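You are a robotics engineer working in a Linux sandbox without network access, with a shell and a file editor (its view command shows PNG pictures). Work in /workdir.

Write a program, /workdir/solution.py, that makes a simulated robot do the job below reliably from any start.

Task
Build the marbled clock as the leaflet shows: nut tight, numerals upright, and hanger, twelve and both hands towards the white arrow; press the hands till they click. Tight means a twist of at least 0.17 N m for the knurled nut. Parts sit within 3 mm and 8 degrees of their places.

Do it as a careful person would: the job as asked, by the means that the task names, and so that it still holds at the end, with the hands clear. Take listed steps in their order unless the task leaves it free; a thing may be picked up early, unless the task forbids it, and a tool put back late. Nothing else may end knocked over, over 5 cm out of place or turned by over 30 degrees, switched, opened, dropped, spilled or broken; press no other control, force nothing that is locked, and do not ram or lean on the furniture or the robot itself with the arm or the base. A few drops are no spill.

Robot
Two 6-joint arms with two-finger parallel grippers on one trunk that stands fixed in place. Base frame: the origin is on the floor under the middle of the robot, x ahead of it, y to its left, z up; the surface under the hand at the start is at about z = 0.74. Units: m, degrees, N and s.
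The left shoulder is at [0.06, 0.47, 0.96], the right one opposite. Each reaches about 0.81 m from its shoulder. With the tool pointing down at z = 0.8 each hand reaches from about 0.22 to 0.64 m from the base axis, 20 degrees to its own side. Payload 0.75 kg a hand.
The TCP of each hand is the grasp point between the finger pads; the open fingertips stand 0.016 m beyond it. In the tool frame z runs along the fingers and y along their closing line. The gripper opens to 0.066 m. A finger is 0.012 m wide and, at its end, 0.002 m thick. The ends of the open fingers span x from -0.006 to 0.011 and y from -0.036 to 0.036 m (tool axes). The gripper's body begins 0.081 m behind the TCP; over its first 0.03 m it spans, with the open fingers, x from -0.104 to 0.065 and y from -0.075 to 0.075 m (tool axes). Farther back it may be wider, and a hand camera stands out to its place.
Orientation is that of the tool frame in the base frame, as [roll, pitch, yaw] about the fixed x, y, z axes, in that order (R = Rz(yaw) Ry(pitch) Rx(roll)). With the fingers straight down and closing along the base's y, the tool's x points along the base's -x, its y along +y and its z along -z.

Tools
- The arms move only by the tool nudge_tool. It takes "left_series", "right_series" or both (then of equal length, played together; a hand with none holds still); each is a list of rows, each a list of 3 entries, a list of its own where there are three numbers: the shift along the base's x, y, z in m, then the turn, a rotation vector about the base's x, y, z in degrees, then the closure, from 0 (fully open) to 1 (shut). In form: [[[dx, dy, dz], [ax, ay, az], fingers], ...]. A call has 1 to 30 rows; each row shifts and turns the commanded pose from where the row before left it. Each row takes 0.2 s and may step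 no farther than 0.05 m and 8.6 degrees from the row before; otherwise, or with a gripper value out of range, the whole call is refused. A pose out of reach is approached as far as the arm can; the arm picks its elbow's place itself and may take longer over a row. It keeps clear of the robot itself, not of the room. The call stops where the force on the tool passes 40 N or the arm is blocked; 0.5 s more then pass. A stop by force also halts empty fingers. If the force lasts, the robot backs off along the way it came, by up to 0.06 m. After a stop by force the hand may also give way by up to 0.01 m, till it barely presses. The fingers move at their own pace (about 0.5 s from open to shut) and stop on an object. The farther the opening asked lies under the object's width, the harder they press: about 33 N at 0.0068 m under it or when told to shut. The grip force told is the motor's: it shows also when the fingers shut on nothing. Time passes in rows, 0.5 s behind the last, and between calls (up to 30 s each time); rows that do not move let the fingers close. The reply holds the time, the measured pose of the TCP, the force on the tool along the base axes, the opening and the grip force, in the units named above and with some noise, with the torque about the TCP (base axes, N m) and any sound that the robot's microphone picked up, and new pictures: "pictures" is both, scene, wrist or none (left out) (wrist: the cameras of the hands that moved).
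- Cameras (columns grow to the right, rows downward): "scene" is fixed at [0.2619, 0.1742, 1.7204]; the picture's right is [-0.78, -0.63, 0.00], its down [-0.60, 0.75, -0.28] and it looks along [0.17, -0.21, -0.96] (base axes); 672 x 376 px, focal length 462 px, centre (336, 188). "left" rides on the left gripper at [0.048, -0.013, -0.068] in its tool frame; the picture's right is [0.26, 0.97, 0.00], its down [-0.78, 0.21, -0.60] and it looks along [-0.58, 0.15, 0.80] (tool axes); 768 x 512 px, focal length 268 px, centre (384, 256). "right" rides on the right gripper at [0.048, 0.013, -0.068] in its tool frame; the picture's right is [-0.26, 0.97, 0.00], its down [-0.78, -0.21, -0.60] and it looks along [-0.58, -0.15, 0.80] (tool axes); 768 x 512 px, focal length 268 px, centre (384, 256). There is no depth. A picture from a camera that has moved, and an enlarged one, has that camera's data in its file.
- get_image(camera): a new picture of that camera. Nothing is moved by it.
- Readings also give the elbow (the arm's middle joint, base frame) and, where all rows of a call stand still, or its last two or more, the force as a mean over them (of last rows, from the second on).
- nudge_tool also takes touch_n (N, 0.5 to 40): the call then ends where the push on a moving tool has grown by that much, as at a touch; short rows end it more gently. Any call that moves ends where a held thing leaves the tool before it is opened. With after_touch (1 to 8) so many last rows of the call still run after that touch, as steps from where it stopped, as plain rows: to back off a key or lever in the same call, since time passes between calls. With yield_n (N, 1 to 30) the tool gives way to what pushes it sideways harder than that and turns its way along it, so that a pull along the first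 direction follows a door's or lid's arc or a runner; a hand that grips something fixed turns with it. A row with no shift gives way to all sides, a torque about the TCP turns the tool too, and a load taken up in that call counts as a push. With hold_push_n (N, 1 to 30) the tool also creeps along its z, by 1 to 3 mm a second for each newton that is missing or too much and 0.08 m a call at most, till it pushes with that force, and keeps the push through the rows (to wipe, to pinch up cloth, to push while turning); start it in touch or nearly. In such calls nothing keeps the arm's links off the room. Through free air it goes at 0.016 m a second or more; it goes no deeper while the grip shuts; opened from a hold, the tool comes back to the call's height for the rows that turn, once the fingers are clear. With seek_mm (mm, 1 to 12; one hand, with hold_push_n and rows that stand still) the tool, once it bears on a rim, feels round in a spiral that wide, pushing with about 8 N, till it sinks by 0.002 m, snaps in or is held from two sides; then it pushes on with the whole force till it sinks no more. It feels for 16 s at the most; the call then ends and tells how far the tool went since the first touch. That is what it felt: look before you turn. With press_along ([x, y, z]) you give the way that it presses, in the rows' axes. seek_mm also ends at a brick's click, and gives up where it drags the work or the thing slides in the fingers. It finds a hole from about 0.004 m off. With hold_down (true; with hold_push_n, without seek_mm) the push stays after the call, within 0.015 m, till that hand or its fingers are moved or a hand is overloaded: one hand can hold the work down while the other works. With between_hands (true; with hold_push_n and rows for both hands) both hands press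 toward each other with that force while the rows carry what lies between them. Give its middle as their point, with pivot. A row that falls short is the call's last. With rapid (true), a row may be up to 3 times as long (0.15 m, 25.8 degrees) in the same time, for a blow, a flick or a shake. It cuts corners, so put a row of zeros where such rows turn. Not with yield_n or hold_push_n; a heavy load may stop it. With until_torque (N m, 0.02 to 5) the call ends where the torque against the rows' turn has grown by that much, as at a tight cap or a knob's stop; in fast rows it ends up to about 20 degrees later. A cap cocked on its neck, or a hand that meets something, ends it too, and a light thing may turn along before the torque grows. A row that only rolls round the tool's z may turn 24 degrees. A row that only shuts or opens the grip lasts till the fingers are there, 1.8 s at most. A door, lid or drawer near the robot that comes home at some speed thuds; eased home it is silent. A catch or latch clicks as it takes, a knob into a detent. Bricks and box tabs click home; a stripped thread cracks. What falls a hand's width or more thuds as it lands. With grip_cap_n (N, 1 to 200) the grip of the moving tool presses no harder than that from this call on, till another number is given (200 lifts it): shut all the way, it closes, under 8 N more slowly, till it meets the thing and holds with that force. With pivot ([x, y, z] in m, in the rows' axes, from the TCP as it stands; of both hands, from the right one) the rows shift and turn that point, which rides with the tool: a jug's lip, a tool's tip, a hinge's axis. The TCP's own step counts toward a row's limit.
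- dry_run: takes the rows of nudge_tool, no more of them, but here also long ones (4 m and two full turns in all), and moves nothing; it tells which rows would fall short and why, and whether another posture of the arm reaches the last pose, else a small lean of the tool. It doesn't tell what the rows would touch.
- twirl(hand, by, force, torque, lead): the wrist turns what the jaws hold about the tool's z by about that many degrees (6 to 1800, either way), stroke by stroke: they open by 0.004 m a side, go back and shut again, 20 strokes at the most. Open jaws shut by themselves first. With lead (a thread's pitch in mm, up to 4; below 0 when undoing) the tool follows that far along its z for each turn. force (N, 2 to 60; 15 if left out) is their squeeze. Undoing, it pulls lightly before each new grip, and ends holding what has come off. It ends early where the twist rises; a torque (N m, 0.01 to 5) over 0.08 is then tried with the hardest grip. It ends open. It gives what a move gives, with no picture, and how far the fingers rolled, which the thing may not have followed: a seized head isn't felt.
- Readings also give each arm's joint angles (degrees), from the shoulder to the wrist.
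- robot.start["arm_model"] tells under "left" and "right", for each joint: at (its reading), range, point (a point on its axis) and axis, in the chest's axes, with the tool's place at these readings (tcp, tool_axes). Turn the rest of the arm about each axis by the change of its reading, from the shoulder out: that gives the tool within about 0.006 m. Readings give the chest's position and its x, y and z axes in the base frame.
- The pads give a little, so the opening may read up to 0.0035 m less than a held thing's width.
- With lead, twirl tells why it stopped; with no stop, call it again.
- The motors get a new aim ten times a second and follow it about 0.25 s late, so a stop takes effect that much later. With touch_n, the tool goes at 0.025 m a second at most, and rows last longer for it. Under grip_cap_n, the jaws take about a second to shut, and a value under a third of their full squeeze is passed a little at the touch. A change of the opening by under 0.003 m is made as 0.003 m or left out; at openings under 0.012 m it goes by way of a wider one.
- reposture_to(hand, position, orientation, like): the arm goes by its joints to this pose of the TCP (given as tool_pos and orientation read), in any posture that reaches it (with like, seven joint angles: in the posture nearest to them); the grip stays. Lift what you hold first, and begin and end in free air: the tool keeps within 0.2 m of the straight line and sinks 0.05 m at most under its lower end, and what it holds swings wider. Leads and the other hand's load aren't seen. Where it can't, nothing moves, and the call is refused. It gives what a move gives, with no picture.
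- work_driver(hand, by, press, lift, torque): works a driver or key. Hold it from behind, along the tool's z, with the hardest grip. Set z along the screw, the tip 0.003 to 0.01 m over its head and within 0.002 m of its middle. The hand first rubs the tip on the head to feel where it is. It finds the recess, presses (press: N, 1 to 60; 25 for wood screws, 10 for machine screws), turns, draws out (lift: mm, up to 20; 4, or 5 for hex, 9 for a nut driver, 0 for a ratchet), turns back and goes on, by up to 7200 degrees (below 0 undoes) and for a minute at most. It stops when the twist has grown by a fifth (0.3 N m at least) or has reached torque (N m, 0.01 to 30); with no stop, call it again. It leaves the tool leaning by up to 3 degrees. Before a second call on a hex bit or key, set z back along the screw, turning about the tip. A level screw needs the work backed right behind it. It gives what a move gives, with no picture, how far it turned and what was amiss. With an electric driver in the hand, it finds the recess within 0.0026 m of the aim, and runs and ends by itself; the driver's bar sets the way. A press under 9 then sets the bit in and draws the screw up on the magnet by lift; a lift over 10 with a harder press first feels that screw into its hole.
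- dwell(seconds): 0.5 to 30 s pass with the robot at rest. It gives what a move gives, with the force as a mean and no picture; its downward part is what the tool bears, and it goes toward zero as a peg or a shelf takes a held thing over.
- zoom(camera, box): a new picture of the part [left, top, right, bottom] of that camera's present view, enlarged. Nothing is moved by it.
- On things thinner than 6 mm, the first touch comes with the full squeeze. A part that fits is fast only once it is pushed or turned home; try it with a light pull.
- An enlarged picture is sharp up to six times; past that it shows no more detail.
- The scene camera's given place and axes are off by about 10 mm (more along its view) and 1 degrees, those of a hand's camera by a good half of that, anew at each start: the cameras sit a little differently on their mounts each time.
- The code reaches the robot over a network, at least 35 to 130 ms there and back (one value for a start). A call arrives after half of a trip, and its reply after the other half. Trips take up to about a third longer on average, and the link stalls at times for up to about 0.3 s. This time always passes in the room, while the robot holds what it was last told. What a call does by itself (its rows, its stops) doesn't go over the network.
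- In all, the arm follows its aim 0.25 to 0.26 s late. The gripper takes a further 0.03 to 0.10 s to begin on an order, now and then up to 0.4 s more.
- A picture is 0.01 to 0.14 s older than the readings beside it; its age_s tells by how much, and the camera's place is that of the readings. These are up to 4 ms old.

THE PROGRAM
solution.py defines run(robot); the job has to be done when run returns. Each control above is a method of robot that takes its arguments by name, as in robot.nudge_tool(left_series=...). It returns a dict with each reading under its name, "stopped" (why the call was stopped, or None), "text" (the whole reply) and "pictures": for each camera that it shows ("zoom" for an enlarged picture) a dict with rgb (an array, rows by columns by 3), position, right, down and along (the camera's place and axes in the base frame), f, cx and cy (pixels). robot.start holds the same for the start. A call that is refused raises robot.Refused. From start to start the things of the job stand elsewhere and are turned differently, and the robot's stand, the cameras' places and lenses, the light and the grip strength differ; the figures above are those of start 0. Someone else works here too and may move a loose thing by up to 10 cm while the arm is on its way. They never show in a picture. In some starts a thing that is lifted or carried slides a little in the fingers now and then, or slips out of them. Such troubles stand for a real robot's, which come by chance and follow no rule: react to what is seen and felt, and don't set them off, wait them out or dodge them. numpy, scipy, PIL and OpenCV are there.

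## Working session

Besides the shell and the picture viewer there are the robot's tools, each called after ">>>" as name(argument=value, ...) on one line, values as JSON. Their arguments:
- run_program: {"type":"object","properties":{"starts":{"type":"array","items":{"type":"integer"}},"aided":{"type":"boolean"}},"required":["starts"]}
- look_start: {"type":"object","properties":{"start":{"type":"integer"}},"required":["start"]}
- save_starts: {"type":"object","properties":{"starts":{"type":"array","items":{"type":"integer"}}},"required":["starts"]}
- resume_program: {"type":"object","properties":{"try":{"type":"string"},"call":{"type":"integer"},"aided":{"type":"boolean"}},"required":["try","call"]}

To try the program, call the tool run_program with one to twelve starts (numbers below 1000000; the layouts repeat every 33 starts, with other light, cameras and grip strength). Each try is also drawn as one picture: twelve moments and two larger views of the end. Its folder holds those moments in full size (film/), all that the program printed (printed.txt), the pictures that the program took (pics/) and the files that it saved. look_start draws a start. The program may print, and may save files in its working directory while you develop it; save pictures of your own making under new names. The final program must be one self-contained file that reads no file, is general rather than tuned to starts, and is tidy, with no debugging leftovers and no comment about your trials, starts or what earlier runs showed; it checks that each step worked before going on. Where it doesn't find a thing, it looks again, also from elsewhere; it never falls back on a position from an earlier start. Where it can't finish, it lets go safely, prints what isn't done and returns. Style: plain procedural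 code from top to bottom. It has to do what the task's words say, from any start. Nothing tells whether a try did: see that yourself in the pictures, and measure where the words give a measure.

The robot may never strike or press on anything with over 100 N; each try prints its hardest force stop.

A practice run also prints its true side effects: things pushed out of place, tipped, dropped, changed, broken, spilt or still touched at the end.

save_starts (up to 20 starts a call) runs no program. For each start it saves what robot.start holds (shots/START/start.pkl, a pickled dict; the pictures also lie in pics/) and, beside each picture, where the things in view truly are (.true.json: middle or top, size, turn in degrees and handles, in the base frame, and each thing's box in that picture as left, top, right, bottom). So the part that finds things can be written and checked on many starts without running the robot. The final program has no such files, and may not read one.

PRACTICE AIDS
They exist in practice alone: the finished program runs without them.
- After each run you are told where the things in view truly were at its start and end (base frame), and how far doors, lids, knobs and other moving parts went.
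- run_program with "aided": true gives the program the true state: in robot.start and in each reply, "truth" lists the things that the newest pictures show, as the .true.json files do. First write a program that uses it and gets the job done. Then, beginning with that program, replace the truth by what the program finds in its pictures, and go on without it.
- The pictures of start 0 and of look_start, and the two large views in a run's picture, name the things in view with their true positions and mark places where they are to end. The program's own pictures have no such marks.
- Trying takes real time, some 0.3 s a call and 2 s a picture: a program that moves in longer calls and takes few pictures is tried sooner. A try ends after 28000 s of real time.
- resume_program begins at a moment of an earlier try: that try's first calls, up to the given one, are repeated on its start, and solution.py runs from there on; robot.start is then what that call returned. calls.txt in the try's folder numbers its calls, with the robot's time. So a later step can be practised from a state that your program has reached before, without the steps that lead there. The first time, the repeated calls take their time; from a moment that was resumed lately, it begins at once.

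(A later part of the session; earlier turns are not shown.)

>>> run_program(starts=[1064,1394,1427,1460,1493,1526,1294,1293,1291,1288,1311,1297])

```text
start 1064: the program ran to its end; ended at 1648 s after 1210 calls; force stops 0; side effects: none; picture: runs/057_start1064/film.png
truly, at the start (base frame, m): clock hanger middle [0.505, 0.015, 0.761], turned -90.0 degrees; rubber washer middle [0.505, -0.05, 0.761], turned 90.0 degrees; marbled clock face middle [0.4, 0.355, 0.786], turned -65.0 degrees; numeral twelve peg middle [0.268, 0.144, 0.76], turned 139.0 degrees; numeral three peg middle [0.32, 0.124, 0.76], turned 9.0 degrees; numeral six peg middle [0.492, 0.145, 0.76], turned 146.0 degrees; numeral nine peg middle [0.396, 0.227, 0.76], turned -107.0 degrees; knurled nut middle [0.308, -0.06, 0.756], turned 17.0 degrees; hour hand middle [0.29, 0.295, 0.756], turned -23.0 degrees; minute hand middle [0.56, -0.001, 0.757], turned 179.0 degrees; clock movement middle [0.4, 0.15, 0.78], turned -90.0 degrees; thin pin middle [0.286, 0.535, 0.774], turned 90.0 degrees; thick pin middle [0.324, 0.536, 0.774], turned 90.0 degrees; green lesson board middle [0.4, 0.15, 0.761], turned -90.0 degrees; thick pin middle [0.365, 0.536, 0.774], turned 90.0 degrees; thin pin middle [0.366, 0.575, 0.774], turned 90.0 degrees
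truly, at the end (base frame, m): marbled clock face middle [0.4, 0.15, 0.778], turned -91.0 degrees; numeral twelve peg middle [0.462, 0.149, 0.783], turned -91.0 degrees; numeral three peg middle [0.399, 0.089, 0.783], turned -91.0 degrees; numeral six peg middle [0.338, 0.152, 0.783], turned -91.0 degrees; numeral nine peg middle [0.401, 0.212, 0.783], turned -91.0 degrees; knurled nut middle [0.4, 0.15, 0.786], turned 23.0 degrees; hour hand middle [0.412, 0.15, 0.797], turned -91.0 degrees; minute hand middle [0.421, 0.15, 0.808], turned -91.0 degrees; thick pin middle [0.365, 0.536, 0.774], turned 90.0 degrees; thick pin middle [0.324, 0.536, 0.774], turned 90.0 degrees; thin pin middle [0.286, 0.535, 0.774], turned 90.0 degrees; thick pin middle [0.284, 0.574, 0.774], turned 90.0 degrees; guide peg middle [0.324, 0.575, 0.765], turned 90.0 degrees; pin block middle [0.345, 0.555, 0.753], turned -90.0 degrees; clamp knob middle [0.485, 0.555, 0.749], turned 90.0 degrees; folded paint shirt middle [0.38, -0.285, 0.771], turned -89.0 degrees
The clock is built.

start 1394: the program ran to its end; ended at 1291 s after 982 calls; force stops 0; side effects: none; picture: runs/057_start1394/film.png
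truly, at the start (base frame, m): clock hanger middle [0.505, 0.015, 0.761], turned -90.0 degrees; rubber washer middle [0.505, -0.05, 0.761], turned 90.0 degrees; marbled clock face middle [0.4, 0.355, 0.786], turned -65.0 degrees; numeral twelve peg middle [0.268, 0.144, 0.76], turned 139.0 degrees; numeral three peg middle [0.32, 0.124, 0.76], turned 9.0 degrees; numeral six peg middle [0.492, 0.145, 0.76], turned 146.0 degrees; numeral nine peg middle [0.396, 0.227, 0.76], turned -108.0 degrees; knurled nut middle [0.308, -0.06, 0.756], turned 17.0 degrees; hour hand middle [0.29, 0.295, 0.756], turned -23.0 degrees; minute hand middle [0.56, -0.001, 0.757], turned 179.0 degrees; clock movement middle [0.4, 0.15, 0.78], turned -90.0 degrees; thin pin middle [0.286, 0.535, 0.774], turned 90.0 degrees; thick pin middle [0.324, 0.535, 0.774], turned 90.0 degrees; thick pin middle [0.365, 0.536, 0.774], turned 90.0 degrees; thin pin middle [0.366, 0.575, 0.774], turned 90.0 degrees; green lesson board middle [0.4, 0.15, 0.761], turned -90.0 degrees
truly, at the end (base frame, m): marbled clock face middle [0.401, 0.15, 0.778], turned -88.0 degrees; numeral twelve peg middle [0.463, 0.152, 0.783], turned -88.0 degrees; numeral three peg middle [0.403, 0.088, 0.783], turned -88.0 degrees; numeral six peg middle [0.339, 0.148, 0.783], turned -88.0 degrees; numeral nine peg middle [0.399, 0.212, 0.783], turned -88.0 degrees; knurled nut middle [0.401, 0.15, 0.786], turned 97.0 degrees; hour hand middle [0.413, 0.15, 0.797], turned -90.0 degrees; minute hand middle [0.422, 0.151, 0.808], turned -89.0 degrees; thick pin middle [0.365, 0.536, 0.774], turned 90.0 degrees; thick pin middle [0.324, 0.535, 0.774], turned 90.0 degrees; thin pin middle [0.286, 0.535, 0.774], turned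 90.0 degrees; thick pin middle [0.285, 0.574, 0.774], turned 90.0 degrees; guide peg middle [0.324, 0.575, 0.765], turned 90.0 degrees; pin block middle [0.345, 0.555, 0.753], turned -90.0 degrees; clamp knob middle [0.485, 0.555, 0.749], turned 90.0 degrees; folded paint shirt middle [0.38, -0.285, 0.771], turned -89.0 degrees
The clock is built.

start 1427: the program ran to its end; ended at 1359 s after 992 calls; force stops 0; side effects: none; picture: runs/057_start1427/film.png
truly, at the start (base frame, m): clock hanger middle [0.505, 0.015, 0.761], turned -90.0 degrees; rubber washer middle [0.505, -0.05, 0.761], turned 90.0 degrees; marbled clock face middle [0.4, 0.355, 0.786], turned -65.0 degrees; numeral twelve peg middle [0.268, 0.144, 0.76], turned 139.0 degrees; numeral three peg middle [0.32, 0.124, 0.76], turned 9.0 degrees; numeral six peg middle [0.492, 0.145, 0.76], turned 146.0 degrees; numeral nine peg middle [0.396, 0.227, 0.76], turned -107.0 degrees; knurled nut middle [0.308, -0.06, 0.756], turned 17.0 degrees; hour hand middle [0.29, 0.295, 0.756], turned -23.0 degrees; minute hand middle [0.56, -0.001, 0.757], turned 179.0 degrees; clock movement middle [0.4, 0.15, 0.78], turned -90.0 degrees; green lesson board middle [0.4, 0.15, 0.761], turned -90.0 degrees; thin pin middle [0.286, 0.535, 0.774], turned 90.0 degrees; thick pin middle [0.324, 0.536, 0.774], turned 90.0 degrees; thick pin middle [0.365, 0.536, 0.774], turned 90.0 degrees; thin pin middle [0.366, 0.575, 0.774], turned 90.0 degrees
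truly, at the end (base frame, m): marbled clock face middle [0.399, 0.151, 0.778], turned -90.0 degrees; numeral twelve peg middle [0.461, 0.151, 0.783], turned -90.0 degrees; numeral three peg middle [0.399, 0.089, 0.783], turned -90.0 degrees; numeral six peg middle [0.337, 0.15, 0.783], turned -90.0 degrees; numeral nine peg middle [0.399, 0.212, 0.783], turned -90.0 degrees; knurled nut middle [0.399, 0.151, 0.786], turned 22.0 degrees; hour hand middle [0.411, 0.151, 0.797], turned -90.0 degrees; minute hand middle [0.42, 0.151, 0.808], turned -88.0 degrees; thick pin middle [0.365, 0.536, 0.774], turned 90.0 degrees; thick pin middle [0.324, 0.536, 0.774], turned 90.0 degrees; thick pin middle [0.284, 0.574, 0.774], turned 90.0 degrees; guide peg middle [0.324, 0.575, 0.765], turned 90.0 degrees; pin block middle [0.345, 0.555, 0.753], turned -90.0 degrees; clamp knob middle [0.485, 0.555, 0.749], turned 90.0 degrees; folded paint shirt middle [0.38, -0.285, 0.771], turned -89.0 degrees; folded paint shirt middle [0.39, -0.28, 0.75], turned -91.0 degrees
The clock is built.

start 1460: the program ran to its end; ended at 1334 s after 1016 calls; force stops 0; side effects: none; picture: runs/057_start1460/film.png
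truly, at the start (base frame, m): clock hanger middle [0.505, 0.015, 0.761], turned -90.0 degrees; rubber washer middle [0.505, -0.05, 0.761], turned 90.0 degrees; marbled clock face middle [0.4, 0.355, 0.786], turned -65.0 degrees; numeral twelve peg middle [0.268, 0.144, 0.76], turned 139.0 degrees; numeral three peg middle [0.32, 0.124, 0.76], turned 9.0 degrees; numeral six peg middle [0.492, 0.145, 0.76], turned 146.0 degrees; numeral nine peg middle [0.396, 0.227, 0.76], turned -108.0 degrees; knurled nut middle [0.308, -0.06, 0.756], turned 17.0 degrees; hour hand middle [0.29, 0.295, 0.756], turned -23.0 degrees; minute hand middle [0.56, -0.001, 0.757], turned 179.0 degrees; clock movement middle [0.4, 0.15, 0.78], turned -90.0 degrees; green lesson board middle [0.4, 0.15, 0.761], turned -90.0 degrees; thin pin middle [0.286, 0.535, 0.774], turned 90.0 degrees; thick pin middle [0.324, 0.535, 0.774], turned 90.0 degrees; thick pin middle [0.365, 0.536, 0.774], turned 90.0 degrees; thin pin middle [0.366, 0.575, 0.774], turned 90.0 degrees
truly, at the end (base frame, m): marbled clock face middle [0.401, 0.149, 0.778], turned -89.0 degrees; numeral twelve peg middle [0.462, 0.151, 0.783], turned -89.0 degrees; numeral three peg middle [0.401, 0.088, 0.783], turned -89.0 degrees; numeral six peg middle [0.339, 0.149, 0.783], turned -89.0 degrees; numeral nine peg middle [0.4, 0.211, 0.783], turned -89.0 degrees; knurled nut middle [0.4, 0.15, 0.786], turned 52.0 degrees; hour hand middle [0.412, 0.15, 0.797], turned -89.0 degrees; minute hand middle [0.421, 0.15, 0.808], turned -90.0 degrees; thick pin middle [0.365, 0.536, 0.774], turned 90.0 degrees; thick pin middle [0.324, 0.535, 0.774], turned 90.0 degrees; thin pin middle [0.286, 0.535, 0.774], turned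 90.0 degrees; thick pin middle [0.285, 0.574, 0.774], turned 90.0 degrees; guide peg middle [0.324, 0.575, 0.765], turned 90.0 degrees; pin block middle [0.345, 0.555, 0.753], turned -90.0 degrees; clamp knob middle [0.485, 0.555, 0.749], turned 90.0 degrees; folded paint shirt middle [0.38, -0.285, 0.771], turned -89.0 degrees
The clock is built.

start 1493: the program ran to its end; ended at 2159 s after 1669 calls; force stops 0; side effects: none; picture: runs/057_start1493/film.png
truly, at the start (base frame, m): clock hanger middle [0.505, 0.015, 0.761], turned -90.0 degrees; rubber washer middle [0.505, -0.05, 0.761], turned 90.0 degrees; marbled clock face middle [0.4, 0.355, 0.786], turned -65.0 degrees; numeral twelve peg middle [0.268, 0.144, 0.76], turned 139.0 degrees; numeral three peg middle [0.32, 0.124, 0.76], turned 9.0 degrees; numeral six peg middle [0.492, 0.145, 0.76], turned 146.0 degrees; numeral nine peg middle [0.396, 0.227, 0.76], turned -108.0 degrees; knurled nut middle [0.308, -0.06, 0.756], turned 17.0 degrees; hour hand middle [0.29, 0.295, 0.756], turned -23.0 degrees; minute hand middle [0.56, -0.001, 0.757], turned 179.0 degrees; thick pin middle [0.365, 0.536, 0.774], turned 90.0 degrees; thick pin middle [0.324, 0.535, 0.774], turned 90.0 degrees; thin pin middle [0.366, 0.575, 0.774], turned 90.0 degrees; thin pin middle [0.286, 0.535, 0.774], turned 90.0 degrees; thin pin middle [0.405, 0.576, 0.774], turned 90.0 degrees; clock movement middle [0.4, 0.15, 0.78], turned -90.0 degrees
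truly, at the end (base frame, m): marbled clock face middle [0.399, 0.15, 0.778], turned -90.0 degrees; numeral twelve peg middle [0.343, -0.049, 0.76], turned -13.0 degrees; numeral three peg middle [0.399, 0.088, 0.783], turned -90.0 degrees; numeral six peg middle [0.338, 0.15, 0.783], turned -90.0 degrees; numeral nine peg middle [0.399, 0.212, 0.783], turned -90.0 degrees; knurled nut middle [0.399, 0.15, 0.786], turned 91.0 degrees; hour hand middle [0.411, 0.15, 0.797], turned -90.0 degrees; minute hand middle [0.42, 0.15, 0.808], turned -89.0 degrees; thick pin middle [0.365, 0.536, 0.774], turned 90.0 degrees; thin pin middle [0.405, 0.576, 0.774], turned 90.0 degrees; thick pin middle [0.324, 0.535, 0.774], turned 90.0 degrees; thin pin middle [0.286, 0.535, 0.774], turned 90.0 degrees; thick pin middle [0.285, 0.574, 0.774], turned 90.0 degrees; guide peg middle [0.324, 0.575, 0.765], turned 90.0 degrees; pin block middle [0.345, 0.555, 0.753], turned -90.0 degrees; clamp knob middle [0.485, 0.555, 0.749], turned 90.0 degrees
Not done: numeral twelve in its socket, numeral three in its socket.

start 1526: the program ran to its end; ended at 1199 s after 934 calls; force stops 0; side effects: none; picture: runs/057_start1526/film.png
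truly, at the start (base frame, m): clock hanger middle [0.505, 0.015, 0.761], turned -90.0 degrees; rubber washer middle [0.505, -0.05, 0.761], turned 90.0 degrees; marbled clock face middle [0.4, 0.355, 0.786], turned -65.0 degrees; numeral twelve peg middle [0.268, 0.144, 0.76], turned 139.0 degrees; numeral three peg middle [0.32, 0.124, 0.76], turned 9.0 degrees; numeral six peg middle [0.492, 0.145, 0.76], turned 146.0 degrees; numeral nine peg middle [0.396, 0.227, 0.76], turned -108.0 degrees; knurled nut middle [0.308, -0.06, 0.756], turned 17.0 degrees; hour hand middle [0.29, 0.295, 0.756], turned -23.0 degrees; minute hand middle [0.56, -0.001, 0.757], turned 179.0 degrees; thick pin middle [0.365, 0.536, 0.774], turned 90.0 degrees; thick pin middle [0.324, 0.535, 0.774], turned 90.0 degrees; thin pin middle [0.286, 0.535, 0.774], turned 90.0 degrees; thin pin middle [0.366, 0.575, 0.774], turned 90.0 degrees; thin pin middle [0.405, 0.576, 0.774], turned 90.0 degrees; thick pin middle [0.285, 0.574, 0.774], turned 90.0 degrees
truly, at the end (base frame, m): marbled clock face middle [0.4, 0.149, 0.778], turned -90.0 degrees; numeral twelve peg middle [0.462, 0.149, 0.783], turned -90.0 degrees; numeral three peg middle [0.4, 0.088, 0.783], turned -90.0 degrees; numeral six peg middle [0.338, 0.15, 0.783], turned -90.0 degrees; numeral nine peg middle [0.4, 0.211, 0.783], turned -90.0 degrees; knurled nut middle [0.4, 0.149, 0.786], turned 23.0 degrees; hour hand middle [0.412, 0.149, 0.797], turned -90.0 degrees; minute hand middle [0.421, 0.149, 0.808], turned -90.0 degrees; thick pin middle [0.365, 0.536, 0.774], turned 90.0 degrees; thin pin middle [0.366, 0.575, 0.774], turned 90.0 degrees; thin pin middle [0.405, 0.576, 0.774], turned 90.0 degrees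; thick pin middle [0.324, 0.535, 0.774], turned 90.0 degrees; thin pin middle [0.286, 0.535, 0.774], turned 90.0 degrees; thick pin middle [0.285, 0.574, 0.774], turned 90.0 degrees; guide peg middle [0.324, 0.575, 0.765], turned 90.0 degrees; pin block middle [0.345, 0.555, 0.753], turned -90.0 degrees
A part has slipped from the fingers: nut
The clock is built.

start 1294: the program ran to its end; ended at 1589 s after 1181 calls; force stops 0; side effects: none; picture: runs/057_start1294/film.png
truly, at the start (base frame, m): clock hanger middle [0.555, -0.135, 0.761], turned -90.0 degrees; rubber washer middle [0.555, -0.2, 0.761], turned 90.0 degrees; marbled clock face middle [0.45, 0.205, 0.786], turned -65.0 degrees; numeral twelve peg middle [0.327, -0.268, 0.76], turned -71.0 degrees; numeral three peg middle [0.385, 0.021, 0.76], turned -5.0 degrees; numeral six peg middle [0.52, -0.048, 0.76], turned -19.0 degrees; numeral nine peg middle [0.44, 0.099, 0.76], turned -62.0 degrees; knurled nut middle [0.559, 0.042, 0.756], turned -52.0 degrees; hour hand middle [0.341, 0.104, 0.756], turned 65.0 degrees; minute hand middle [0.626, -0.21, 0.746], turned -92.0 degrees; thin pin middle [0.336, 0.385, 0.774], turned 90.0 degrees; thick pin middle [0.374, 0.385, 0.774], turned 90.0 degrees; thick pin middle [0.415, 0.386, 0.774], turned 90.0 degrees; clock movement middle [0.45, 0.0, 0.78], turned -90.0 degrees; thick pin middle [0.335, 0.424, 0.774], turned 90.0 degrees; thin pin middle [0.416, 0.425, 0.774], turned 90.0 degrees
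truly, at the end (base frame, m): marbled clock face middle [0.45, 0.001, 0.778], turned -90.0 degrees; numeral twelve peg middle [0.511, 0.001, 0.783], turned -90.0 degrees; numeral three peg middle [0.449, -0.062, 0.783], turned -90.0 degrees; numeral six peg middle [0.387, 0.001, 0.783], turned -91.0 degrees; numeral nine peg middle [0.449, 0.062, 0.783], turned -90.0 degrees; knurled nut middle [0.45, 0.0, 0.786], turned -73.0 degrees; hour hand middle [0.462, 0.0, 0.797], turned -90.0 degrees; minute hand middle [0.352, -0.299, 0.759], turned 30.0 degrees; thin pin middle [0.416, 0.425, 0.774], turned 90.0 degrees; thin pin middle [0.455, 0.426, 0.774], turned 90.0 degrees; thick pin middle [0.335, 0.424, 0.774], turned 90.0 degrees; guide peg middle [0.374, 0.425, 0.765], turned 90.0 degrees; thin pin middle [0.336, 0.385, 0.774], turned 90.0 degrees; thick pin middle [0.374, 0.385, 0.774], turned 90.0 degrees; thick pin middle [0.415, 0.386, 0.774], turned 90.0 degrees; folded paint shirt middle [0.43, -0.435, 0.771], turned -89.0 degrees
Not done: minute hand pressed on.

start 1293: the program ran to its end; ended at 1323 s after 971 calls; force stops 0; side effects: none; picture: runs/057_start1293/film.png
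truly, at the start (base frame, m): clock hanger middle [0.555, -0.085, 0.761], turned -90.0 degrees; rubber washer middle [0.555, -0.15, 0.761], turned 90.0 degrees; marbled clock face middle [0.45, 0.255, 0.786], turned -65.0 degrees; numeral twelve peg middle [0.368, 0.064, 0.76], turned -75.0 degrees; numeral three peg middle [0.312, 0.169, 0.76], turned -139.0 degrees; numeral six peg middle [0.577, 0.041, 0.76], turned 154.0 degrees; numeral nine peg middle [0.335, -0.043, 0.76], turned -83.0 degrees; knurled nut middle [0.387, -0.133, 0.756], turned 135.0 degrees; hour hand middle [0.617, 0.119, 0.747], turned -91.0 degrees; minute hand middle [0.421, -0.052, 0.757], turned 99.0 degrees; thin pin middle [0.336, 0.435, 0.774], turned 90.0 degrees; thick pin middle [0.374, 0.436, 0.774], turned 90.0 degrees; thick pin middle [0.415, 0.436, 0.774], turned 90.0 degrees; thick pin middle [0.335, 0.474, 0.774], turned 90.0 degrees; thin pin middle [0.416, 0.475, 0.774], turned 90.0 degrees; clock movement middle [0.45, 0.05, 0.78], turned -90.0 degrees
truly, at the end (base frame, m): marbled clock face middle [0.45, 0.05, 0.778], turned -91.0 degrees; numeral twelve peg middle [0.512, 0.05, 0.783], turned -91.0 degrees; numeral three peg middle [0.449, -0.011, 0.783], turned -91.0 degrees; numeral six peg middle [0.388, 0.052, 0.783], turned -92.0 degrees; numeral nine peg middle [0.451, 0.112, 0.783], turned -91.0 degrees; knurled nut middle [0.45, 0.05, 0.786], turned 176.0 degrees; hour hand middle [0.462, 0.05, 0.797], turned -91.0 degrees; minute hand middle [0.471, 0.05, 0.808], turned -90.0 degrees; thin pin middle [0.455, 0.476, 0.774], turned 90.0 degrees; thick pin middle [0.335, 0.474, 0.774], turned 90.0 degrees; thin pin middle [0.336, 0.435, 0.774], turned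 90.0 degrees; thick pin middle [0.374, 0.436, 0.774], turned 90.0 degrees; thick pin middle [0.415, 0.436, 0.774], turned 90.0 degrees; pin block middle [0.395, 0.455, 0.753], turned -90.0 degrees; folded paint shirt middle [0.43, -0.385, 0.771], turned -89.0 degrees; folded paint shirt middle [0.44, -0.38, 0.75], turned -91.0 degrees
A part has slipped from the fingers: hour
The clock is built.

start 1291: the program ran to its end; ended at 1279 s after 907 calls; force stops 0; side effects: none; picture: runs/057_start1291/film.png
truly, at the start (base frame, m): clock hanger middle [0.505, -0.035, 0.761], turned -90.0 degrees; rubber washer middle [0.505, -0.1, 0.761], turned 90.0 degrees; marbled clock face middle [0.4, 0.305, 0.786], turned -65.0 degrees; numeral twelve peg middle [0.471, 0.192, 0.76], turned 140.0 degrees; numeral three peg middle [0.573, -0.192, 0.748], turned 73.0 degrees; numeral six peg middle [0.305, 0.103, 0.76], turned -120.0 degrees; numeral nine peg middle [0.554, 0.067, 0.76], turned -74.0 degrees; knurled nut middle [0.31, -0.164, 0.756], turned -160.0 degrees; hour hand middle [0.575, -0.041, 0.744], turned -157.0 degrees; minute hand middle [0.27, 0.201, 0.757], turned 20.0 degrees; clock movement middle [0.4, 0.1, 0.78], turned -90.0 degrees; green lesson board middle [0.4, 0.1, 0.761], turned -90.0 degrees; thick pin middle [0.365, 0.486, 0.774], turned 90.0 degrees; thick pin middle [0.324, 0.485, 0.774], turned 90.0 degrees; thin pin middle [0.286, 0.485, 0.774], turned 90.0 degrees; thin pin middle [0.366, 0.525, 0.774], turned 90.0 degrees
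truly, at the end (base frame, m): marbled clock face middle [0.402, 0.1, 0.778], turned -90.0 degrees; numeral twelve peg middle [0.464, 0.099, 0.783], turned -90.0 degrees; numeral three peg middle [0.401, 0.038, 0.783], turned -90.0 degrees; numeral six peg middle [0.34, 0.1, 0.783], turned -90.0 degrees; numeral nine peg middle [0.402, 0.161, 0.783], turned -90.0 degrees; knurled nut middle [0.401, 0.1, 0.786], turned 175.0 degrees; hour hand middle [0.413, 0.1, 0.797], turned -89.0 degrees; minute hand middle [0.422, 0.1, 0.808], turned -89.0 degrees; thin pin middle [0.405, 0.526, 0.774], turned 90.0 degrees; thick pin middle [0.365, 0.486, 0.774], turned 90.0 degrees; thick pin middle [0.324, 0.485, 0.774], turned 90.0 degrees; thin pin middle [0.286, 0.485, 0.774], turned 90.0 degrees; guide peg middle [0.324, 0.525, 0.765], turned 90.0 degrees; thick pin middle [0.285, 0.524, 0.774], turned 90.0 degrees; pin block middle [0.345, 0.505, 0.753], turned -90.0 degrees; clamp knob middle [0.485, 0.505, 0.749], turned 90.0 degrees
The clock is built.

start 1288: the program ran to its end; ended at 1383 s after 983 calls; force stops 0; side effects: none; picture: runs/057_start1288/film.png
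truly, at the start (base frame, m): clock hanger middle [0.555, 0.065, 0.761], turned -90.0 degrees; rubber washer middle [0.555, 0.0, 0.761], turned 90.0 degrees; marbled clock face middle [0.45, 0.405, 0.786], turned -65.0 degrees; numeral twelve peg middle [0.546, 0.241, 0.76], turned 57.0 degrees; numeral three peg middle [0.551, 0.182, 0.76], turned 39.0 degrees; numeral six peg middle [0.511, -0.062, 0.76], turned -152.0 degrees; numeral nine peg middle [0.297, -0.019, 0.76], turned 50.0 degrees; knurled nut middle [0.622, 0.077, 0.752], turned -68.0 degrees; hour hand middle [0.408, -0.068, 0.756], turned 34.0 degrees; minute hand middle [0.49, 0.289, 0.757], turned 143.0 degrees; folded paint shirt middle [0.43, -0.235, 0.771], turned -89.0 degrees; folded paint shirt middle [0.44, -0.231, 0.75], turned -91.0 degrees; clock movement middle [0.45, 0.2, 0.78], turned -90.0 degrees; green lesson board middle [0.45, 0.2, 0.761], turned -90.0 degrees; thin pin middle [0.336, 0.585, 0.774], turned 90.0 degrees; thick pin middle [0.374, 0.585, 0.774], turned 90.0 degrees
truly, at the end (base frame, m): marbled clock face middle [0.449, 0.2, 0.778], turned -90.0 degrees; numeral twelve peg middle [0.511, 0.2, 0.783], turned -90.0 degrees; numeral three peg middle [0.449, 0.138, 0.783], turned -90.0 degrees; numeral six peg middle [0.388, 0.2, 0.783], turned -90.0 degrees; numeral nine peg middle [0.449, 0.262, 0.783], turned -90.0 degrees; knurled nut middle [0.45, 0.2, 0.786], turned -69.0 degrees; hour hand middle [0.462, 0.2, 0.797], turned -89.0 degrees; minute hand middle [0.471, 0.2, 0.808], turned -91.0 degrees; thick pin middle [0.374, 0.585, 0.774], turned 90.0 degrees; pin block middle [0.395, 0.605, 0.753], turned -90.0 degrees; clamp knob middle [0.535, 0.605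, 0.749], turned 90.0 degrees; folded paint shirt middle [0.43, -0.235, 0.771], turned -89.0 degrees; folded paint shirt middle [0.44, -0.231, 0.75], turned -91.0 degrees; green lesson board middle [0.45, 0.2, 0.761], turned -90.0 degrees
The clock is built.

start 1311: the program ran to its end; ended at 1249 s after 939 calls; force stops 0; side effects: none; picture: runs/057_start1311/film.png
truly, at the start (base frame, m): clock hanger middle [0.605, -0.135, 0.761], turned -90.0 degrees; rubber washer middle [0.605, -0.2, 0.761], turned 90.0 degrees; marbled clock face middle [0.5, 0.205, 0.786], turned -65.0 degrees; numeral twelve peg middle [0.439, -0.245, 0.76], turned -21.0 degrees; numeral three peg middle [0.395, -0.269, 0.76], turned 160.0 degrees; numeral six peg middle [0.656, -0.08, 0.76], turned 163.0 degrees; numeral nine peg middle [0.376, -0.078, 0.76], turned -36.0 degrees; knurled nut middle [0.547, -0.246, 0.756], turned -53.0 degrees; hour hand middle [0.406, 0.12, 0.756], turned -163.0 degrees; minute hand middle [0.38, 0.048, 0.757], turned -119.0 degrees; thin pin middle [0.386, 0.385, 0.774], turned 90.0 degrees; clock movement middle [0.5, 0.0, 0.78], turned -90.0 degrees; green lesson board middle [0.5, 0.0, 0.761], turned -90.0 degrees; folded paint shirt middle [0.48, -0.434, 0.771], turned -89.0 degrees; thick pin middle [0.424, 0.386, 0.774], turned 90.0 degrees; thick pin middle [0.385, 0.424, 0.774], turned 90.0 degrees
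truly, at the end (base frame, m): marbled clock face middle [0.5, 0.0, 0.778], turned -89.0 degrees; numeral twelve peg middle [0.562, 0.001, 0.783], turned -89.0 degrees; numeral three peg middle [0.5, -0.062, 0.783], turned -89.0 degrees; numeral six peg middle [0.438, -0.001, 0.783], turned -89.0 degrees; numeral nine peg middle [0.498, 0.062, 0.783], turned -90.0 degrees; knurled nut middle [0.5, 0.0, 0.786], turned -31.0 degrees; hour hand middle [0.512, 0.0, 0.797], turned -90.0 degrees; minute hand middle [0.521, 0.0, 0.808], turned -89.0 degrees; thick pin middle [0.385, 0.424, 0.774], turned 90.0 degrees; thin pin middle [0.466, 0.425, 0.774], turned 90.0 degrees; thin pin middle [0.386, 0.385, 0.774], turned 90.0 degrees; thick pin middle [0.424, 0.386, 0.774], turned 90.0 degrees; thin pin middle [0.505, 0.426, 0.774], turned 90.0 degrees; thick pin middle [0.465, 0.386, 0.774], turned 90.0 degrees; folded paint shirt middle [0.48, -0.434, 0.771], turned -89.0 degrees; pin block middle [0.445, 0.405, 0.753], turned -90.0 degrees
The clock is built.

start 1297: the program ran to its end; ended at 1353 s after 1011 calls; force stops 0; side effects: none; picture: runs/057_start1297/film.png
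truly, at the start (base frame, m): clock hanger middle [0.505, -0.135, 0.761], turned -90.0 degrees; rubber washer middle [0.505, -0.2, 0.761], turned 90.0 degrees; marbled clock face middle [0.4, 0.205, 0.786], turned -65.0 degrees; numeral twelve peg middle [0.327, -0.274, 0.76], turned 44.0 degrees; numeral three peg middle [0.457, 0.006, 0.76], turned -19.0 degrees; numeral six peg middle [0.557, -0.283, 0.76], turned -56.0 degrees; numeral nine peg middle [0.287, -0.085, 0.76], turned 29.0 degrees; knurled nut middle [0.494, -0.054, 0.756], turned -100.0 degrees; hour hand middle [0.545, -0.038, 0.756], turned 179.0 degrees; minute hand middle [0.366, -0.091, 0.757], turned -106.0 degrees; clock movement middle [0.4, 0.0, 0.78], turned -90.0 degrees; green lesson board middle [0.4, 0.0, 0.761], turned -90.0 degrees; thin pin middle [0.286, 0.385, 0.774], turned 90.0 degrees; thick pin middle [0.324, 0.385, 0.774], turned 90.0 degrees; thick pin middle [0.365, 0.386, 0.774], turned 90.0 degrees; thin pin middle [0.366, 0.425, 0.774], turned 90.0 degrees
truly, at the end (base frame, m): marbled clock face middle [0.401, 0.0, 0.778], turned -91.0 degrees; numeral twelve peg middle [0.463, 0.0, 0.783], turned -91.0 degrees; numeral three peg middle [0.4, -0.062, 0.783], turned -91.0 degrees; numeral six peg middle [0.339, 0.001, 0.783], turned -91.0 degrees; numeral nine peg middle [0.402, 0.062, 0.783], turned -91.0 degrees; knurled nut middle [0.4, 0.0, 0.786], turned -98.0 degrees; hour hand middle [0.412, 0.0, 0.797], turned -89.0 degrees; minute hand middle [0.421, 0.0, 0.808], turned -91.0 degrees; thin pin middle [0.405, 0.426, 0.774], turned 90.0 degrees; thin pin middle [0.366, 0.425, 0.774], turned 90.0 degrees; folded paint shirt middle [0.38, -0.435, 0.771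], turned -89.0 degrees; thick pin middle [0.365, 0.386, 0.774], turned 90.0 degrees; guide peg middle [0.324, 0.425, 0.765], turned 90.0 degrees; thick pin middle [0.285, 0.424, 0.774], turned 90.0 degrees; thick pin middle [0.324, 0.385, 0.774], turned 90.0 degrees; thin pin middle [0.286, 0.385, 0.774], turned 90.0 degrees
The clock is built.
```

```bash
cd /workdir && python3 dev/brief.py 057; grep -n "STEP\|CHECKPOINT" runs/057_start1493/notes.txt | cut -c1-120; grep -n "STEP\|CHECKPOINT" runs/057_start1294/notes.txt | cut -c1-120
```

```text
1064 Po1:han Po2:was PPPPo0:fac Po1:nut Po0:twe Po28:thr Po1:six Po0:nin Po1*:hou Po0oPo1*:min  
1288 Po0:han Po0:was PPPPo1:fac PPo0:nut Po0:twe Po1:thr Po0:six ?PoPo0:nin Po5*:hou Po0*:min  
1291 Po1:han Po4:was PPo0:fac ?Po0:nut Po1:twe PPo1:thr Po1:six Po0:nin Po4*:hou Po0*:min  
1293 Po2:han Po1:was PPPo0:fac Po1:nut Po1:twe Po3:thr Po4:six Po11:nin P^Po1*:hou Po1*:min  
1294 Po1:han Po1:was PPPPo0:fac Po7:nut Po4:twe Po1:thr ?Po2:six Po1:nin Po1*:hou PP:minFAIL  
1297 Po1:han Po0:was PPPPo1:fac Po1:nut Po0:twe ?PPo0:thr Po0:six Po1:nin Po1*:hou Po1*:min  
1311 Po1:han Po1:was Po1:fac Po0:nut Po0:twe Po0:thr PPo0:six Po5:nin Po1*:hou Po0*:min  
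1394 Po0:han Po0:was PPPPo1:fac Po0:nut Po0:twe Po1:thr Po1:six Po0:nin Po0*:hou Po0oPo0*:min  
1427 Po1:han Po1:was PPPPo1:fac Po1:nut Po8:twe Po2:thr Po1:six Po1:nin Po1*0:hou Po0oPo1*:min  
1460 Po0:han Po0:was PPPPo0:fac Po0:nut Po2:twe Po0:thr Po0:six Po0:nin Po1*:hou Po17oPo7*:min  
1493 Po3:han Po0:was PPPPo1:fac Po1:nut Po1:twe Po0:thr Po0:six Po0:nin Po1*:hou Po3oPo8*:min PPo16PPPo29o29oPo14PPPo11PPP 
1526 Po0:han Po0:was PPPPo0:fac P^Po0:nut Po1:twe Po1:thr Po0:six Po0:nin Po1*:hou Po5*:min  
111: 186.7 CHECKPOINT found call 100
154: 236.1 STEP hanger True
155: 236.1 CHECKPOINT hanger call 150
189: 295.2 STEP washer True
190: 295.2 CHECKPOINT washer call 196
317: 504.1 STEP face True
318: 504.1 CHECKPOINT face call 353
406: 917.4 STEP nut True
407: 917.4 CHECKPOINT nut call 704
439: 955.6 STEP twelve True
440: 955.6 CHECKPOINT twelve call 737
469: 997.0 STEP three True
470: 997.0 CHECKPOINT three call 770
500:1036.0 STEP six True
501:1036.0 CHECKPOINT six call 802
539:1077.9 STEP nine True
540:1077.9 CHECKPOINT nine call 839
619:1177.4 STEP hour True
620:1177.4 CHECKPOINT hour call 909
716:1311.9 STEP minute True
717:1311.9 CHECKPOINT minute call 1015
111: 190.1 CHECKPOINT found call 101
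147: 233.1 STEP hanger True
148: 233.1 CHECKPOINT hanger call 145
182: 276.3 STEP washer True
183: 276.3 CHECKPOINT washer call 185
307: 514.7 STEP face True
308: 514.7 CHECKPOINT face call 350
401: 944.8 STEP nut True
402: 944.8 CHECKPOINT nut call 729
445:1008.4 STEP twelve True
446:1008.4 CHECKPOINT twelve call 780
475:1045.1 STEP three True
476:1045.1 CHECKPOINT three call 813
534:1107.0 STEP six True
535:1107.0 CHECKPOINT six call 870
568:1156.1 STEP nine True
569:1156.1 CHECKPOINT nine call 908
623:1239.0 STEP hour True
624:1239.0 CHECKPOINT hour call 967
823:1584.0 STEP minute False
```

```bash
cd /workdir && sed -n '620,800p' runs/057_start1493/notes.txt | grep -v " calib\| lower 0\| press " | cut -c1-210
```

```text
1177.4 CHECKPOINT hour call 909
1177.4 plan minute left total 10.45 lean -35.0 G [-3.18 -1.32 13.68] [-0.38  0.92  0.  ]
1184.2 pic 204 left pick_minute
1184.2 pic 205 left pick_minute
1184.2 again minute [ 1.24  0.73 -0.94  0.59 -0.51  0.33] 0.58 0.69
1189.5 picked minute miss [ 0.28 -0.16 -1.36] opening 15.6 q [ 34.97  61.15  52.31  34.54  38.99 -50.44]
1192.4 pic 206 left held_minute
1192.4 held minute [ 3.14  2.01 -0.71  0.73 -1.29 -4.57] outline 0.2 share 0.75 match 1.0 opening 15.6
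1192.4 targets minute direct 3.18 staged 11.24 True
1200.0 pic 207 left over_minute
1200.0 face [  0.39   0.94 781.76   0.02   0.12  -0.43] 36 0 53
1200.0 pic 208 left held_minute
1200.0 held minute [ 0.31  0.13  0.11  0.88 -2.03 -0.58] outline 0.89 share 0.75 match 1.0 opening 15.6
1206.4 lower 1 wanted -0.39 height 2.45 off [-1.   -0.08] pull 0.5 F [ 2.5 -3.5  9. ]
1207.5 lower 2 wanted -0.75 height 2.47 off [-0.98 -0.09] pull 0.48 F [ 1.8 -2.1  7.8]
1208.7 lower 3 wanted -0.83 height 2.44 off [-1.13  0.08] pull 0.72 F [-1.1  3.1  4.9]
1209.5 pic 209 left held_minute
1209.5 held minute [ 0.64  0.66 -0.74 -0.75  0.93  0.17] outline 0.8 share 0.87 match 1.0 opening 15.6
1209.5 point -0.76 [ -0.4    1.7  810.05] 1.16
1219.0 pic 210 left held_minute
1219.0 face [  0.04   1.09 781.15  -0.97   1.14  -0.47] 32 0 59
1221.1 fast [  0.04   1.09 781.15  -0.97   1.14  -0.46]
1227.3 pic 211 left over_minute
1227.3 face [  0.19   0.98 781.95   0.11   0.12  -0.43] 41 0 53
1227.3 pic 212 left held_minute
1227.3 held minute [-0.49 -0.31  0.68 -0.77  2.49  3.58] outline 0.2 share 0.22 match 1.0 opening 15.6
1236.2 pic 213 left held_minute
1236.2 pic 214 left held_minute
1236.2 held minute [ 1.39  0.49  2.4   3.23 -6.69  9.62] outline 0.61 share 0.15 match 1.0 opening 15.6
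1248.7 pic 215 left inspect_minute
1248.7 pic 216 left inspect_minute
1250.6 pic 217 left inspect_minute
1250.6 pic 218 left inspect_minute
1250.6 search minute [ -96.98 -204.85  757.49] tilt 0.03 outline 0.96 share 0.47 gap -0.02 0.0 1.06
1250.6 plan minute left total 2.19 lean 15.0 G [-5.75 -2.38 11.54] [ 0.38 -0.92  0.  ]
1267.6 pic 219 left pick_minute
1267.6 pic 220 left pick_minute
1267.6 again minute [ 0.05 -0.12 -0.12 -1.74  0.39 -0.86] 0.99 0.95
1273.7 picked minute miss [-1.   -0.15 -0.58] opening 15.6 q [ 58.33  54.1   59.88  19.11  61.59 114.73]
1276.6 pic 221 left held_minute
1276.6 held minute [ 0.42  0.   -0.03 -0.26 -0.73 -0.47] outline 0.99 share 0.89 match 1.0 opening 15.6
1276.6 targets minute direct 0.04 staged 8.1 True
1286.0 pic 222 left over_minute
1286.0 face [ -0.43   1.15 782.06  -0.03  -0.02  -0.45] 70 0 79
1286.0 pic 223 left held_minute
1286.0 held minute [ 0.04  0.1   0.14 -0.53  1.2  -0.39] outline 0.81 share 0.73 match 1.0 opening 15.6
1291.5 lower 1 wanted 1.0 height 4.09 off [0.14 1.99] pull 0.5 F [-4.5  6.   7.1]
1292.7 lower 2 wanted 0.89 height 3.99 off [0.26 1.66] pull 0.66 F [-4.3  4.7 10.1]
1294.0 lower 3 wanted 0.69 height 4.13 off [0.38 1.62] pull 0.8 F [-0.9  1.9  7.7]
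1295.2 lower 4 wanted 0.69 height 4.02 off [0.25 1.56] pull 1.04 F [ 1.3  0.2 11.8]
1296.4 lower 5 wanted 0.52 height 3.95 off [0.54 0.39] pull 1.32 F [ 1.5 -0.2 10.1]
1297.5 lower 6 wanted 0.35 height 4.09 off [0.18 0.47] pull 1.32 F [-1.7  2.   7.8]
1298.7 lower 7 wanted 0.35 height 3.98 off [-1.6  0.7] pull 1.62 F [ 2.   0.3 12. ]
1299.8 lower 8 wanted 0.18 height 0.42 off [-0.47 -0.87] pull 1.52 F [ 2.6 -1.4  5.4]
1300.6 pic 224 left held_minute
1300.6 held minute [-0.12 -0.13 -0.38  0.45 -0.71  0.14] outline 0.86 share 0.76 match 1.0 opening 15.6
1300.6 point -2.61 [ -0.88   0.34 809.14] 1.21
1302.5 point -0.24 [ -0.25  -0.19 809.24] 1.11
1302.5 HEARD minute heard: snap True
1303.3 REPLY left None ['heard: snap']
1309.5 pic 225 left check_minute
1309.5 face [ -0.14   0.33 781.9    0.1    0.04  -0.46] 57 0 73
1309.5 pic 226 left check_minute
1311.9 pic 227 left check_minute
1311.9 face [ -0.09   0.48 782.03   0.     0.07  -0.45] 78 0 92
1311.9 pic 228 left check_minute
1311.9 check minute [-1.11 -0.4   0.49 -0.33 -0.79  0.82] share 0.69 match 1.0 offsets [-0.1   0.03]
1311.9 STEP minute True
1311.9 CHECKPOINT minute call 1015
1315.3 pic 229 left moved
1318.0 pic 230 left moved
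1321.5 pic 231 left moved
1325.0 pic 232 left moved
1325.0 cover six [0.88 0.   0.75 0.83]
1325.0 cover twelve [0.   0.41 0.43 0.37]
1325.0 cover three [0.   0.09 0.   0.34]
1325.0 cover nine [0.   0.   0.82 0.2 ]
1328.7 pic 233 left survey
1331.3 pic 234 left survey
1334.9 pic 235 left survey
1338.4 pic 236 left survey
1338.4 try twelve [ 86.59  -5.53 757.  ] 1.31
1341.8 pic 237 left inspect_twelve
1341.8 pic 238 left inspect_twelve
1344.1 pic 239 left inspect_twelve
1344.1 pic 240 left inspect_twelve
1344.1 search twelve [ 61.41   0.87 788.21] tilt 19.29 outline 0.86 share 0.44 gap 0.0 0.0 0.89
1344.1 plan twelve left total 9.49 lean 16.65 G [ 7.95  4.59 10.67] [-0.5   0.87  0.  ]
1358.8 pic 241 left pick_twelve
1358.8 pic 242 left pick_twelve
1358.8 again twelve [ 0.48 -0.41  0.78  1.04  1.58  2.18] 0.96 0.53
1365.6 picked twelve miss [2.27 0.11 0.8 ] opening 19.8 q [30.79 53.15 56.62 18.83 84.59 67.3 ]
1368.5 pic 243 left held_twelve
1368.5 held twelve [ 0.59 -0.5   0.08  0.52 -0.4  -4.19] outline 0.96 share 0.54 match 0.81 opening 19.8
1368.5 targets twelve direct inf staged 6.33 True
1377.5 pic 244 left held_twelve
1377.5 pic 245 left held_twelve
1377.5 held twelve [-0.04 -0.01 -0.28  0.05  0.25  0.37] outline 1.0 share 0.55 match 0.76 opening 19.8
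1387.8 pic 246 left inspect_twelve
1387.8 pic 247 left inspect_twelve
1390.0 pic 248 left inspect_twelve
1390.0 pic 249 left inspect_twelve
1390.0 search twelve [-118.34  169.09  763.5 ] tilt 0.01 outline 1.0 share 0.72 gap -0.0 0.0 1.25
1390.0 plan twelve left total 0.1 lean 24.99 G [-7.82  0.   11.83] [-0. -1.  0.]
1400.3 pic 250 left pick_twelve
1400.3 pic 251 left pick_twelve
1400.3 again twelve [-0.06 -0.32 -0.57 -0.41  0.21 -0.2 ] 1.0 0.6
1405.0 picked twelve miss [-0.14  1.23  0.45] opening 19.4 q [ 14.68  20.3  131.69  36.59  45.62  35.96]
1407.9 pic 252 left held_twelve
1407.9 held twelve [ 0.   -0.09  0.68  0.24  0.06  0.62] outline 1.0 share 0.73 match 0.96 opening 19.4
1407.9 targets twelve direct 0.03 staged 6.09 True
1420.0 pic 253 left over_twelve
1420.0 face [ -0.17   0.67 782.09  -0.06   0.03  -0.04] 46 8 69
1420.0 pic 254 left held_twelve
1420.0 held twelve [ 0.06  0.09  1.36  0.13  0.34 -0.31] outline 1.0 share 0.88 match 0.98 opening 19.4
1426.9 lower 1 wanted 15.96 height 19.03 off [-0.41 -3.2 ] pull 0.5 F [ 1.7 -8.1 11. ]
1428.2 lower 2 wanted 15.83 height 19.28 off [-0.85 -3.62] pull 0.28 F [  1.4 -10.9  12.3]
1429.3 lower 3 wanted 15.83 height 19.45 off [-1.45 -2.92] pull 0.33 F [  3.2 -13.1  11. ]
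1430.5 lower 4 wanted 15.83 height 19.56 off [-2.03 -2.88] pull 0.34 F [  0.3 -11.1  11.8]
1431.6 lower 5 wanted 15.83 height 19.36 off [-1.9  -3.05] pull 0.49 F [  4.9 -15.8  11.8]
1432.8 lower 6 wanted 15.76 height 19.11 off [-2.21 -2.74] pull 0.79 F [  2.3 -13.9  10.2]
1434.0 lower 7 wanted 15.41 height 19.02 off [-2.56 -2.1 ] pull 1.06 F [  1.1 -12.6  11.8]
1435.1 lower 8 wanted 15.22 height 19.15 off [-1.76 -2.77] pull 1.29 F [ -0.1 -14.8  12.6]
1436.3 lower 9 wanted 15.22 height 18.98 off [-1.78 -1.36] pull 1.46 F [ -1.8 -10.9   9.5]
1437.4 lower 10 wanted 14.98 height 18.87 off [-2.78 -1.65] pull 1.57 F [  0.3 -11.7  12.6]
1438.6 lower 11 wanted 14.77 height 18.24 off [-1.68 -2.18] pull 1.82 F [ -1.5 -11.8  11. ]
1439.8 lower 12 wanted 14.04 height 18.43 off [-1.77 -0.37] pull 2.07 F [ -1.6 -10.8  10.5]
1440.9 lower 13 wanted 14.04 height 18.39 off [-2.33 -0.14] pull 2.18 F [-0.8 -9.7 13.4]
1442.1 lower 14 wanted 13.99 height 17.85 off [-0.5  -1.39] pull 2.5 F [ -0.8 -10.8  11.5]
1443.2 lower 15 wanted 13.35 height 18.07 off [-0.93  0.07] pull 2.5 F [ -0.5 -11.6   8.5]
1444.4 lower 16 wanted 13.35 height 17.71 off [-2.19  0.34] pull 2.5 F [-0.2 -9.7 13.3]
1446.3 lower 1 wanted 13.35 height 20.42 off [-2.52  2.24] pull 2.5 F [  3.7 -15.8   6.9]
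1447.5 lower 2 wanted 13.35 height 20.39 off [-1.38  1.7 ] pull 1.67 F [  0.  -11.9   7.9]
1448.6 lower 3 wanted 13.35 height 20.2 off [-1.12  1.54] pull 1.53 F [  1.2 -13.4   7.4]
```

```bash
cd /workdir && sed -n '624,830p' runs/057_start1294/notes.txt | grep -v " calib\| lower 0\| press " | cut -c1-190 | head -130
```

```text
1239.0 CHECKPOINT hour call 967
1239.0 plan minute right total inf lean 5.19 G [  4.45   0.   -11.77] [ 0. -1. -0.]
1239.0 plan minute right total inf lean 5.19 G [  4.45   0.   -11.77] [ 0. -1. -0.]
1239.0 plan minute right total 83.97 lean -45.0 G [  3.32 -21.92  -0.24] [-0.05  0.   -1.  ]
1250.6 pic 197 right pick_minute
1250.6 pic 198 right pick_minute
1250.6 again minute [-0.7   0.23 -0.36  0.78 -0.42  0.43] 0.39 0.72
1260.5 picked minute miss [-0.19  0.67  1.04] opening 10.3 q [ 13.96  65.58  48.32  49.52  60.94 -96.34]
1263.4 targets minute direct inf staged 70.69 False
1269.9 pic 199 right pick_minute
1283.4 pic 200 right inspect_minute
1283.4 pic 201 right inspect_minute
1286.1 pic 202 right inspect_minute
1286.1 pic 203 right inspect_minute
1286.1 search minute [-121.21  -75.56  760.49] tilt 89.99 outline 0.91 share 0.74 gap -0.01 0.0 1.21
1286.1 plan minute right total inf lean 6.87 G [  4.45   0.   -11.77] [ 0. -1. -0.]
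1286.1 plan minute right total 26.02 lean -34.7 G [ -0.   -11.02  10.11] [ 1. -0.  0.]
1286.1 plan minute right total 17.79 lean -25.0 G [ -3.24 -14.51   0.06] [ 0.04 -0.    1.  ]
1301.1 pic 204 right pick_minute
1301.1 pic 205 right pick_minute
1301.1 again minute [-0.05  0.22 -0.34 -0.3  -0.    0.18] 0.89 0.91
1310.6 picked minute miss [-0.71 -0.5   0.75] opening 10.5 q [ 59.99  56.22  58.14 -11.49  89.27 157.08]
1313.5 targets minute direct inf staged 14.38 False
1321.0 pic 206 right pick_minute
1331.1 pic 207 right inspect_minute
1331.1 pic 208 right inspect_minute
1333.1 pic 209 right inspect_minute
1333.1 pic 210 right inspect_minute
1333.1 search minute [-109.7  -288.41  761.9 ] tilt 45.07 outline 0.35 share 0.18 gap 0.0 0.0 0.36
1335.8 pic 211 right survey
1338.0 pic 212 right survey
1338.0 try minute [ -86.86 -314.93  757.  ] 1.37
1340.0 pic 213 right inspect_minute
1340.0 pic 214 right inspect_minute
1342.2 pic 215 right inspect_minute
1342.2 pic 216 right inspect_minute
1342.2 search minute [ -87.38 -313.15  747.34] tilt 166.47 outline 0.5 share 0.45 gap 0.01 0.0 0.62
1352.0 pic 217 right survey
1354.8 pic 218 right survey
1362.8 pic 219 left survey
1365.5 pic 220 left survey
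1365.5 try minute [ -87.15 -314.4   757.  ] 1.82
1375.5 pic 221 right inspect_minute
1375.5 pic 222 right inspect_minute
1377.9 pic 223 right inspect_minute
1377.9 pic 224 right inspect_minute
1377.9 search minute [ -86.32 -314.54  747.56] tilt 164.63 outline 0.4 share 0.36 gap 0.01 0.0 0.56
1377.9 try minute [ -47.12 -314.91  747.  ] 1.84
1380.6 pic 225 right inspect_minute
1380.6 pic 226 right inspect_minute
1382.9 pic 227 right inspect_minute
1382.9 pic 228 right inspect_minute
1382.9 search minute [ -83.54 -316.83  739.04] tilt 0.01 outline 0.28 share 0.2 gap -18.46 0.0 -0.09
1382.9 try minute [-22.08 -64.02 786.  ] 2.01
1386.1 pic 229 right inspect_minute
1386.1 pic 230 right inspect_minute
1388.9 pic 231 right inspect_minute
1388.9 pic 232 right inspect_minute
1388.9 search minute [-26.31 -58.16 781.21] tilt 139.57 outline 0.26 share 0.25 gap 0.0 0.0 0.38
1388.9 try minute [-177.17 -119.24  747.  ] 2.11
1392.8 pic 233 right inspect_minute
1392.8 pic 234 right inspect_minute
1395.3 pic 235 right inspect_minute
1395.3 pic 236 right inspect_minute
1395.3 search minute [-200.88 -110.49  745.5 ] tilt 180.0 outline 0.03 share 0.07 gap 0.0 0.0 0.09
1405.0 pic 237 right survey
1408.3 pic 238 right survey
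1425.3 pic 239 right survey
1427.9 pic 240 right survey
1443.9 pic 241 right survey
1446.5 pic 242 right survey
1449.4 pic 243 right survey
1457.6 pic 244 left survey
1465.1 pic 245 right survey
1467.4 pic 246 right survey
1469.5 pic 247 right survey
1477.6 pic 248 left survey
1477.6 try minute [-185.96  243.55  747.  ] 0.92
1481.2 pic 249 left inspect_minute
1481.2 pic 250 left inspect_minute
1483.4 pic 251 left inspect_minute
1483.4 pic 252 left inspect_minute
1483.4 search minute [-214.83  214.78  738.86] tilt 179.71 outline 0.0 share 0.04 gap -6.68 0.0 -0.1
1483.4 try minute [ -87.17 -314.56  757.  ] 1.35
1493.7 pic 253 right inspect_minute
1493.7 pic 254 right inspect_minute
1496.0 pic 255 right inspect_minute
1496.0 pic 256 right inspect_minute
1496.0 search minute [ -87.28 -313.49  747.6 ] tilt 164.35 outline 0.42 share 0.44 gap 0.01 0.0 0.67
1496.0 try minute [-179.2  -121.81  747.  ] 1.42
1500.4 pic 257 right inspect_minute
1500.4 pic 258 right inspect_minute
1502.8 pic 259 right inspect_minute
1502.8 pic 260 right inspect_minute
1502.8 search minute [-153.09 -148.98  741.89] tilt 90.0 outline 0.02 share 0.03 gap -18.61 0.0 -0.46
1502.8 try minute [-187.91 -247.86  747.  ] 1.46
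1506.2 pic 261 right inspect_minute
1506.2 pic 262 right inspect_minute
1508.4 pic 263 right inspect_minute
1508.4 pic 264 right inspect_minute
1508.4 search minute [-165.89 -264.86  757.5 ] tilt 0.0 outline 0.04 share 0.04 gap 0.0 0.0 0.07
1516.5 pic 265 left survey
1518.6 pic 266 left survey
1531.4 pic 267 right survey
1537.9 pic 268 left survey
1540.6 pic 269 left survey
1543.0 pic 270 left survey
1547.4 pic 271 left survey
1550.7 pic 272 left survey
1560.2 pic 273 right survey
1560.2 try minute [ -44.95 -298.53  757.  ] 1.08
1563.0 pic 274 right inspect_minute
1563.0 pic 275 right inspect_minute
1565.4 pic 276 right inspect_minute
1565.4 pic 277 right inspect_minute
1565.4 search minute [ -68.93 -298.56  799.9 ] tilt 45.0 outline 0.07 share 0.07 gap 0.0 0.0 0.11
1565.4 try minute [-190.3  -120.63  747.  ] 1.3
1569.9 pic 278 right inspect_minute
1569.9 pic 279 right inspect_minute
1572.5 pic 280 right inspect_minute
1572.5 pic 281 right inspect_minute
1572.5 search minute [-219.69  -88.59  765.78] tilt 48.54 outline 0.01 share 0.05 gap 15.78 0.0 -0.36
1572.5 try minute [ -87.14 -312.12  757.  ] 1.5
1576.3 pic 282 right inspect_minute
1576.3 pic 283 right inspect_minute
1578.5 pic 284 right inspect_minute
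1578.5 pic 285 right inspect_minute
1578.5 search minute [ -87.43 -314.19  751.35] tilt 130.94 outline 0.39 share 0.27 gap 0.0 0.0 0.53
1578.5 try minute [ -47.93 -317.73  747.  ] 1.52
1581.6 pic 286 right inspect_minute
```

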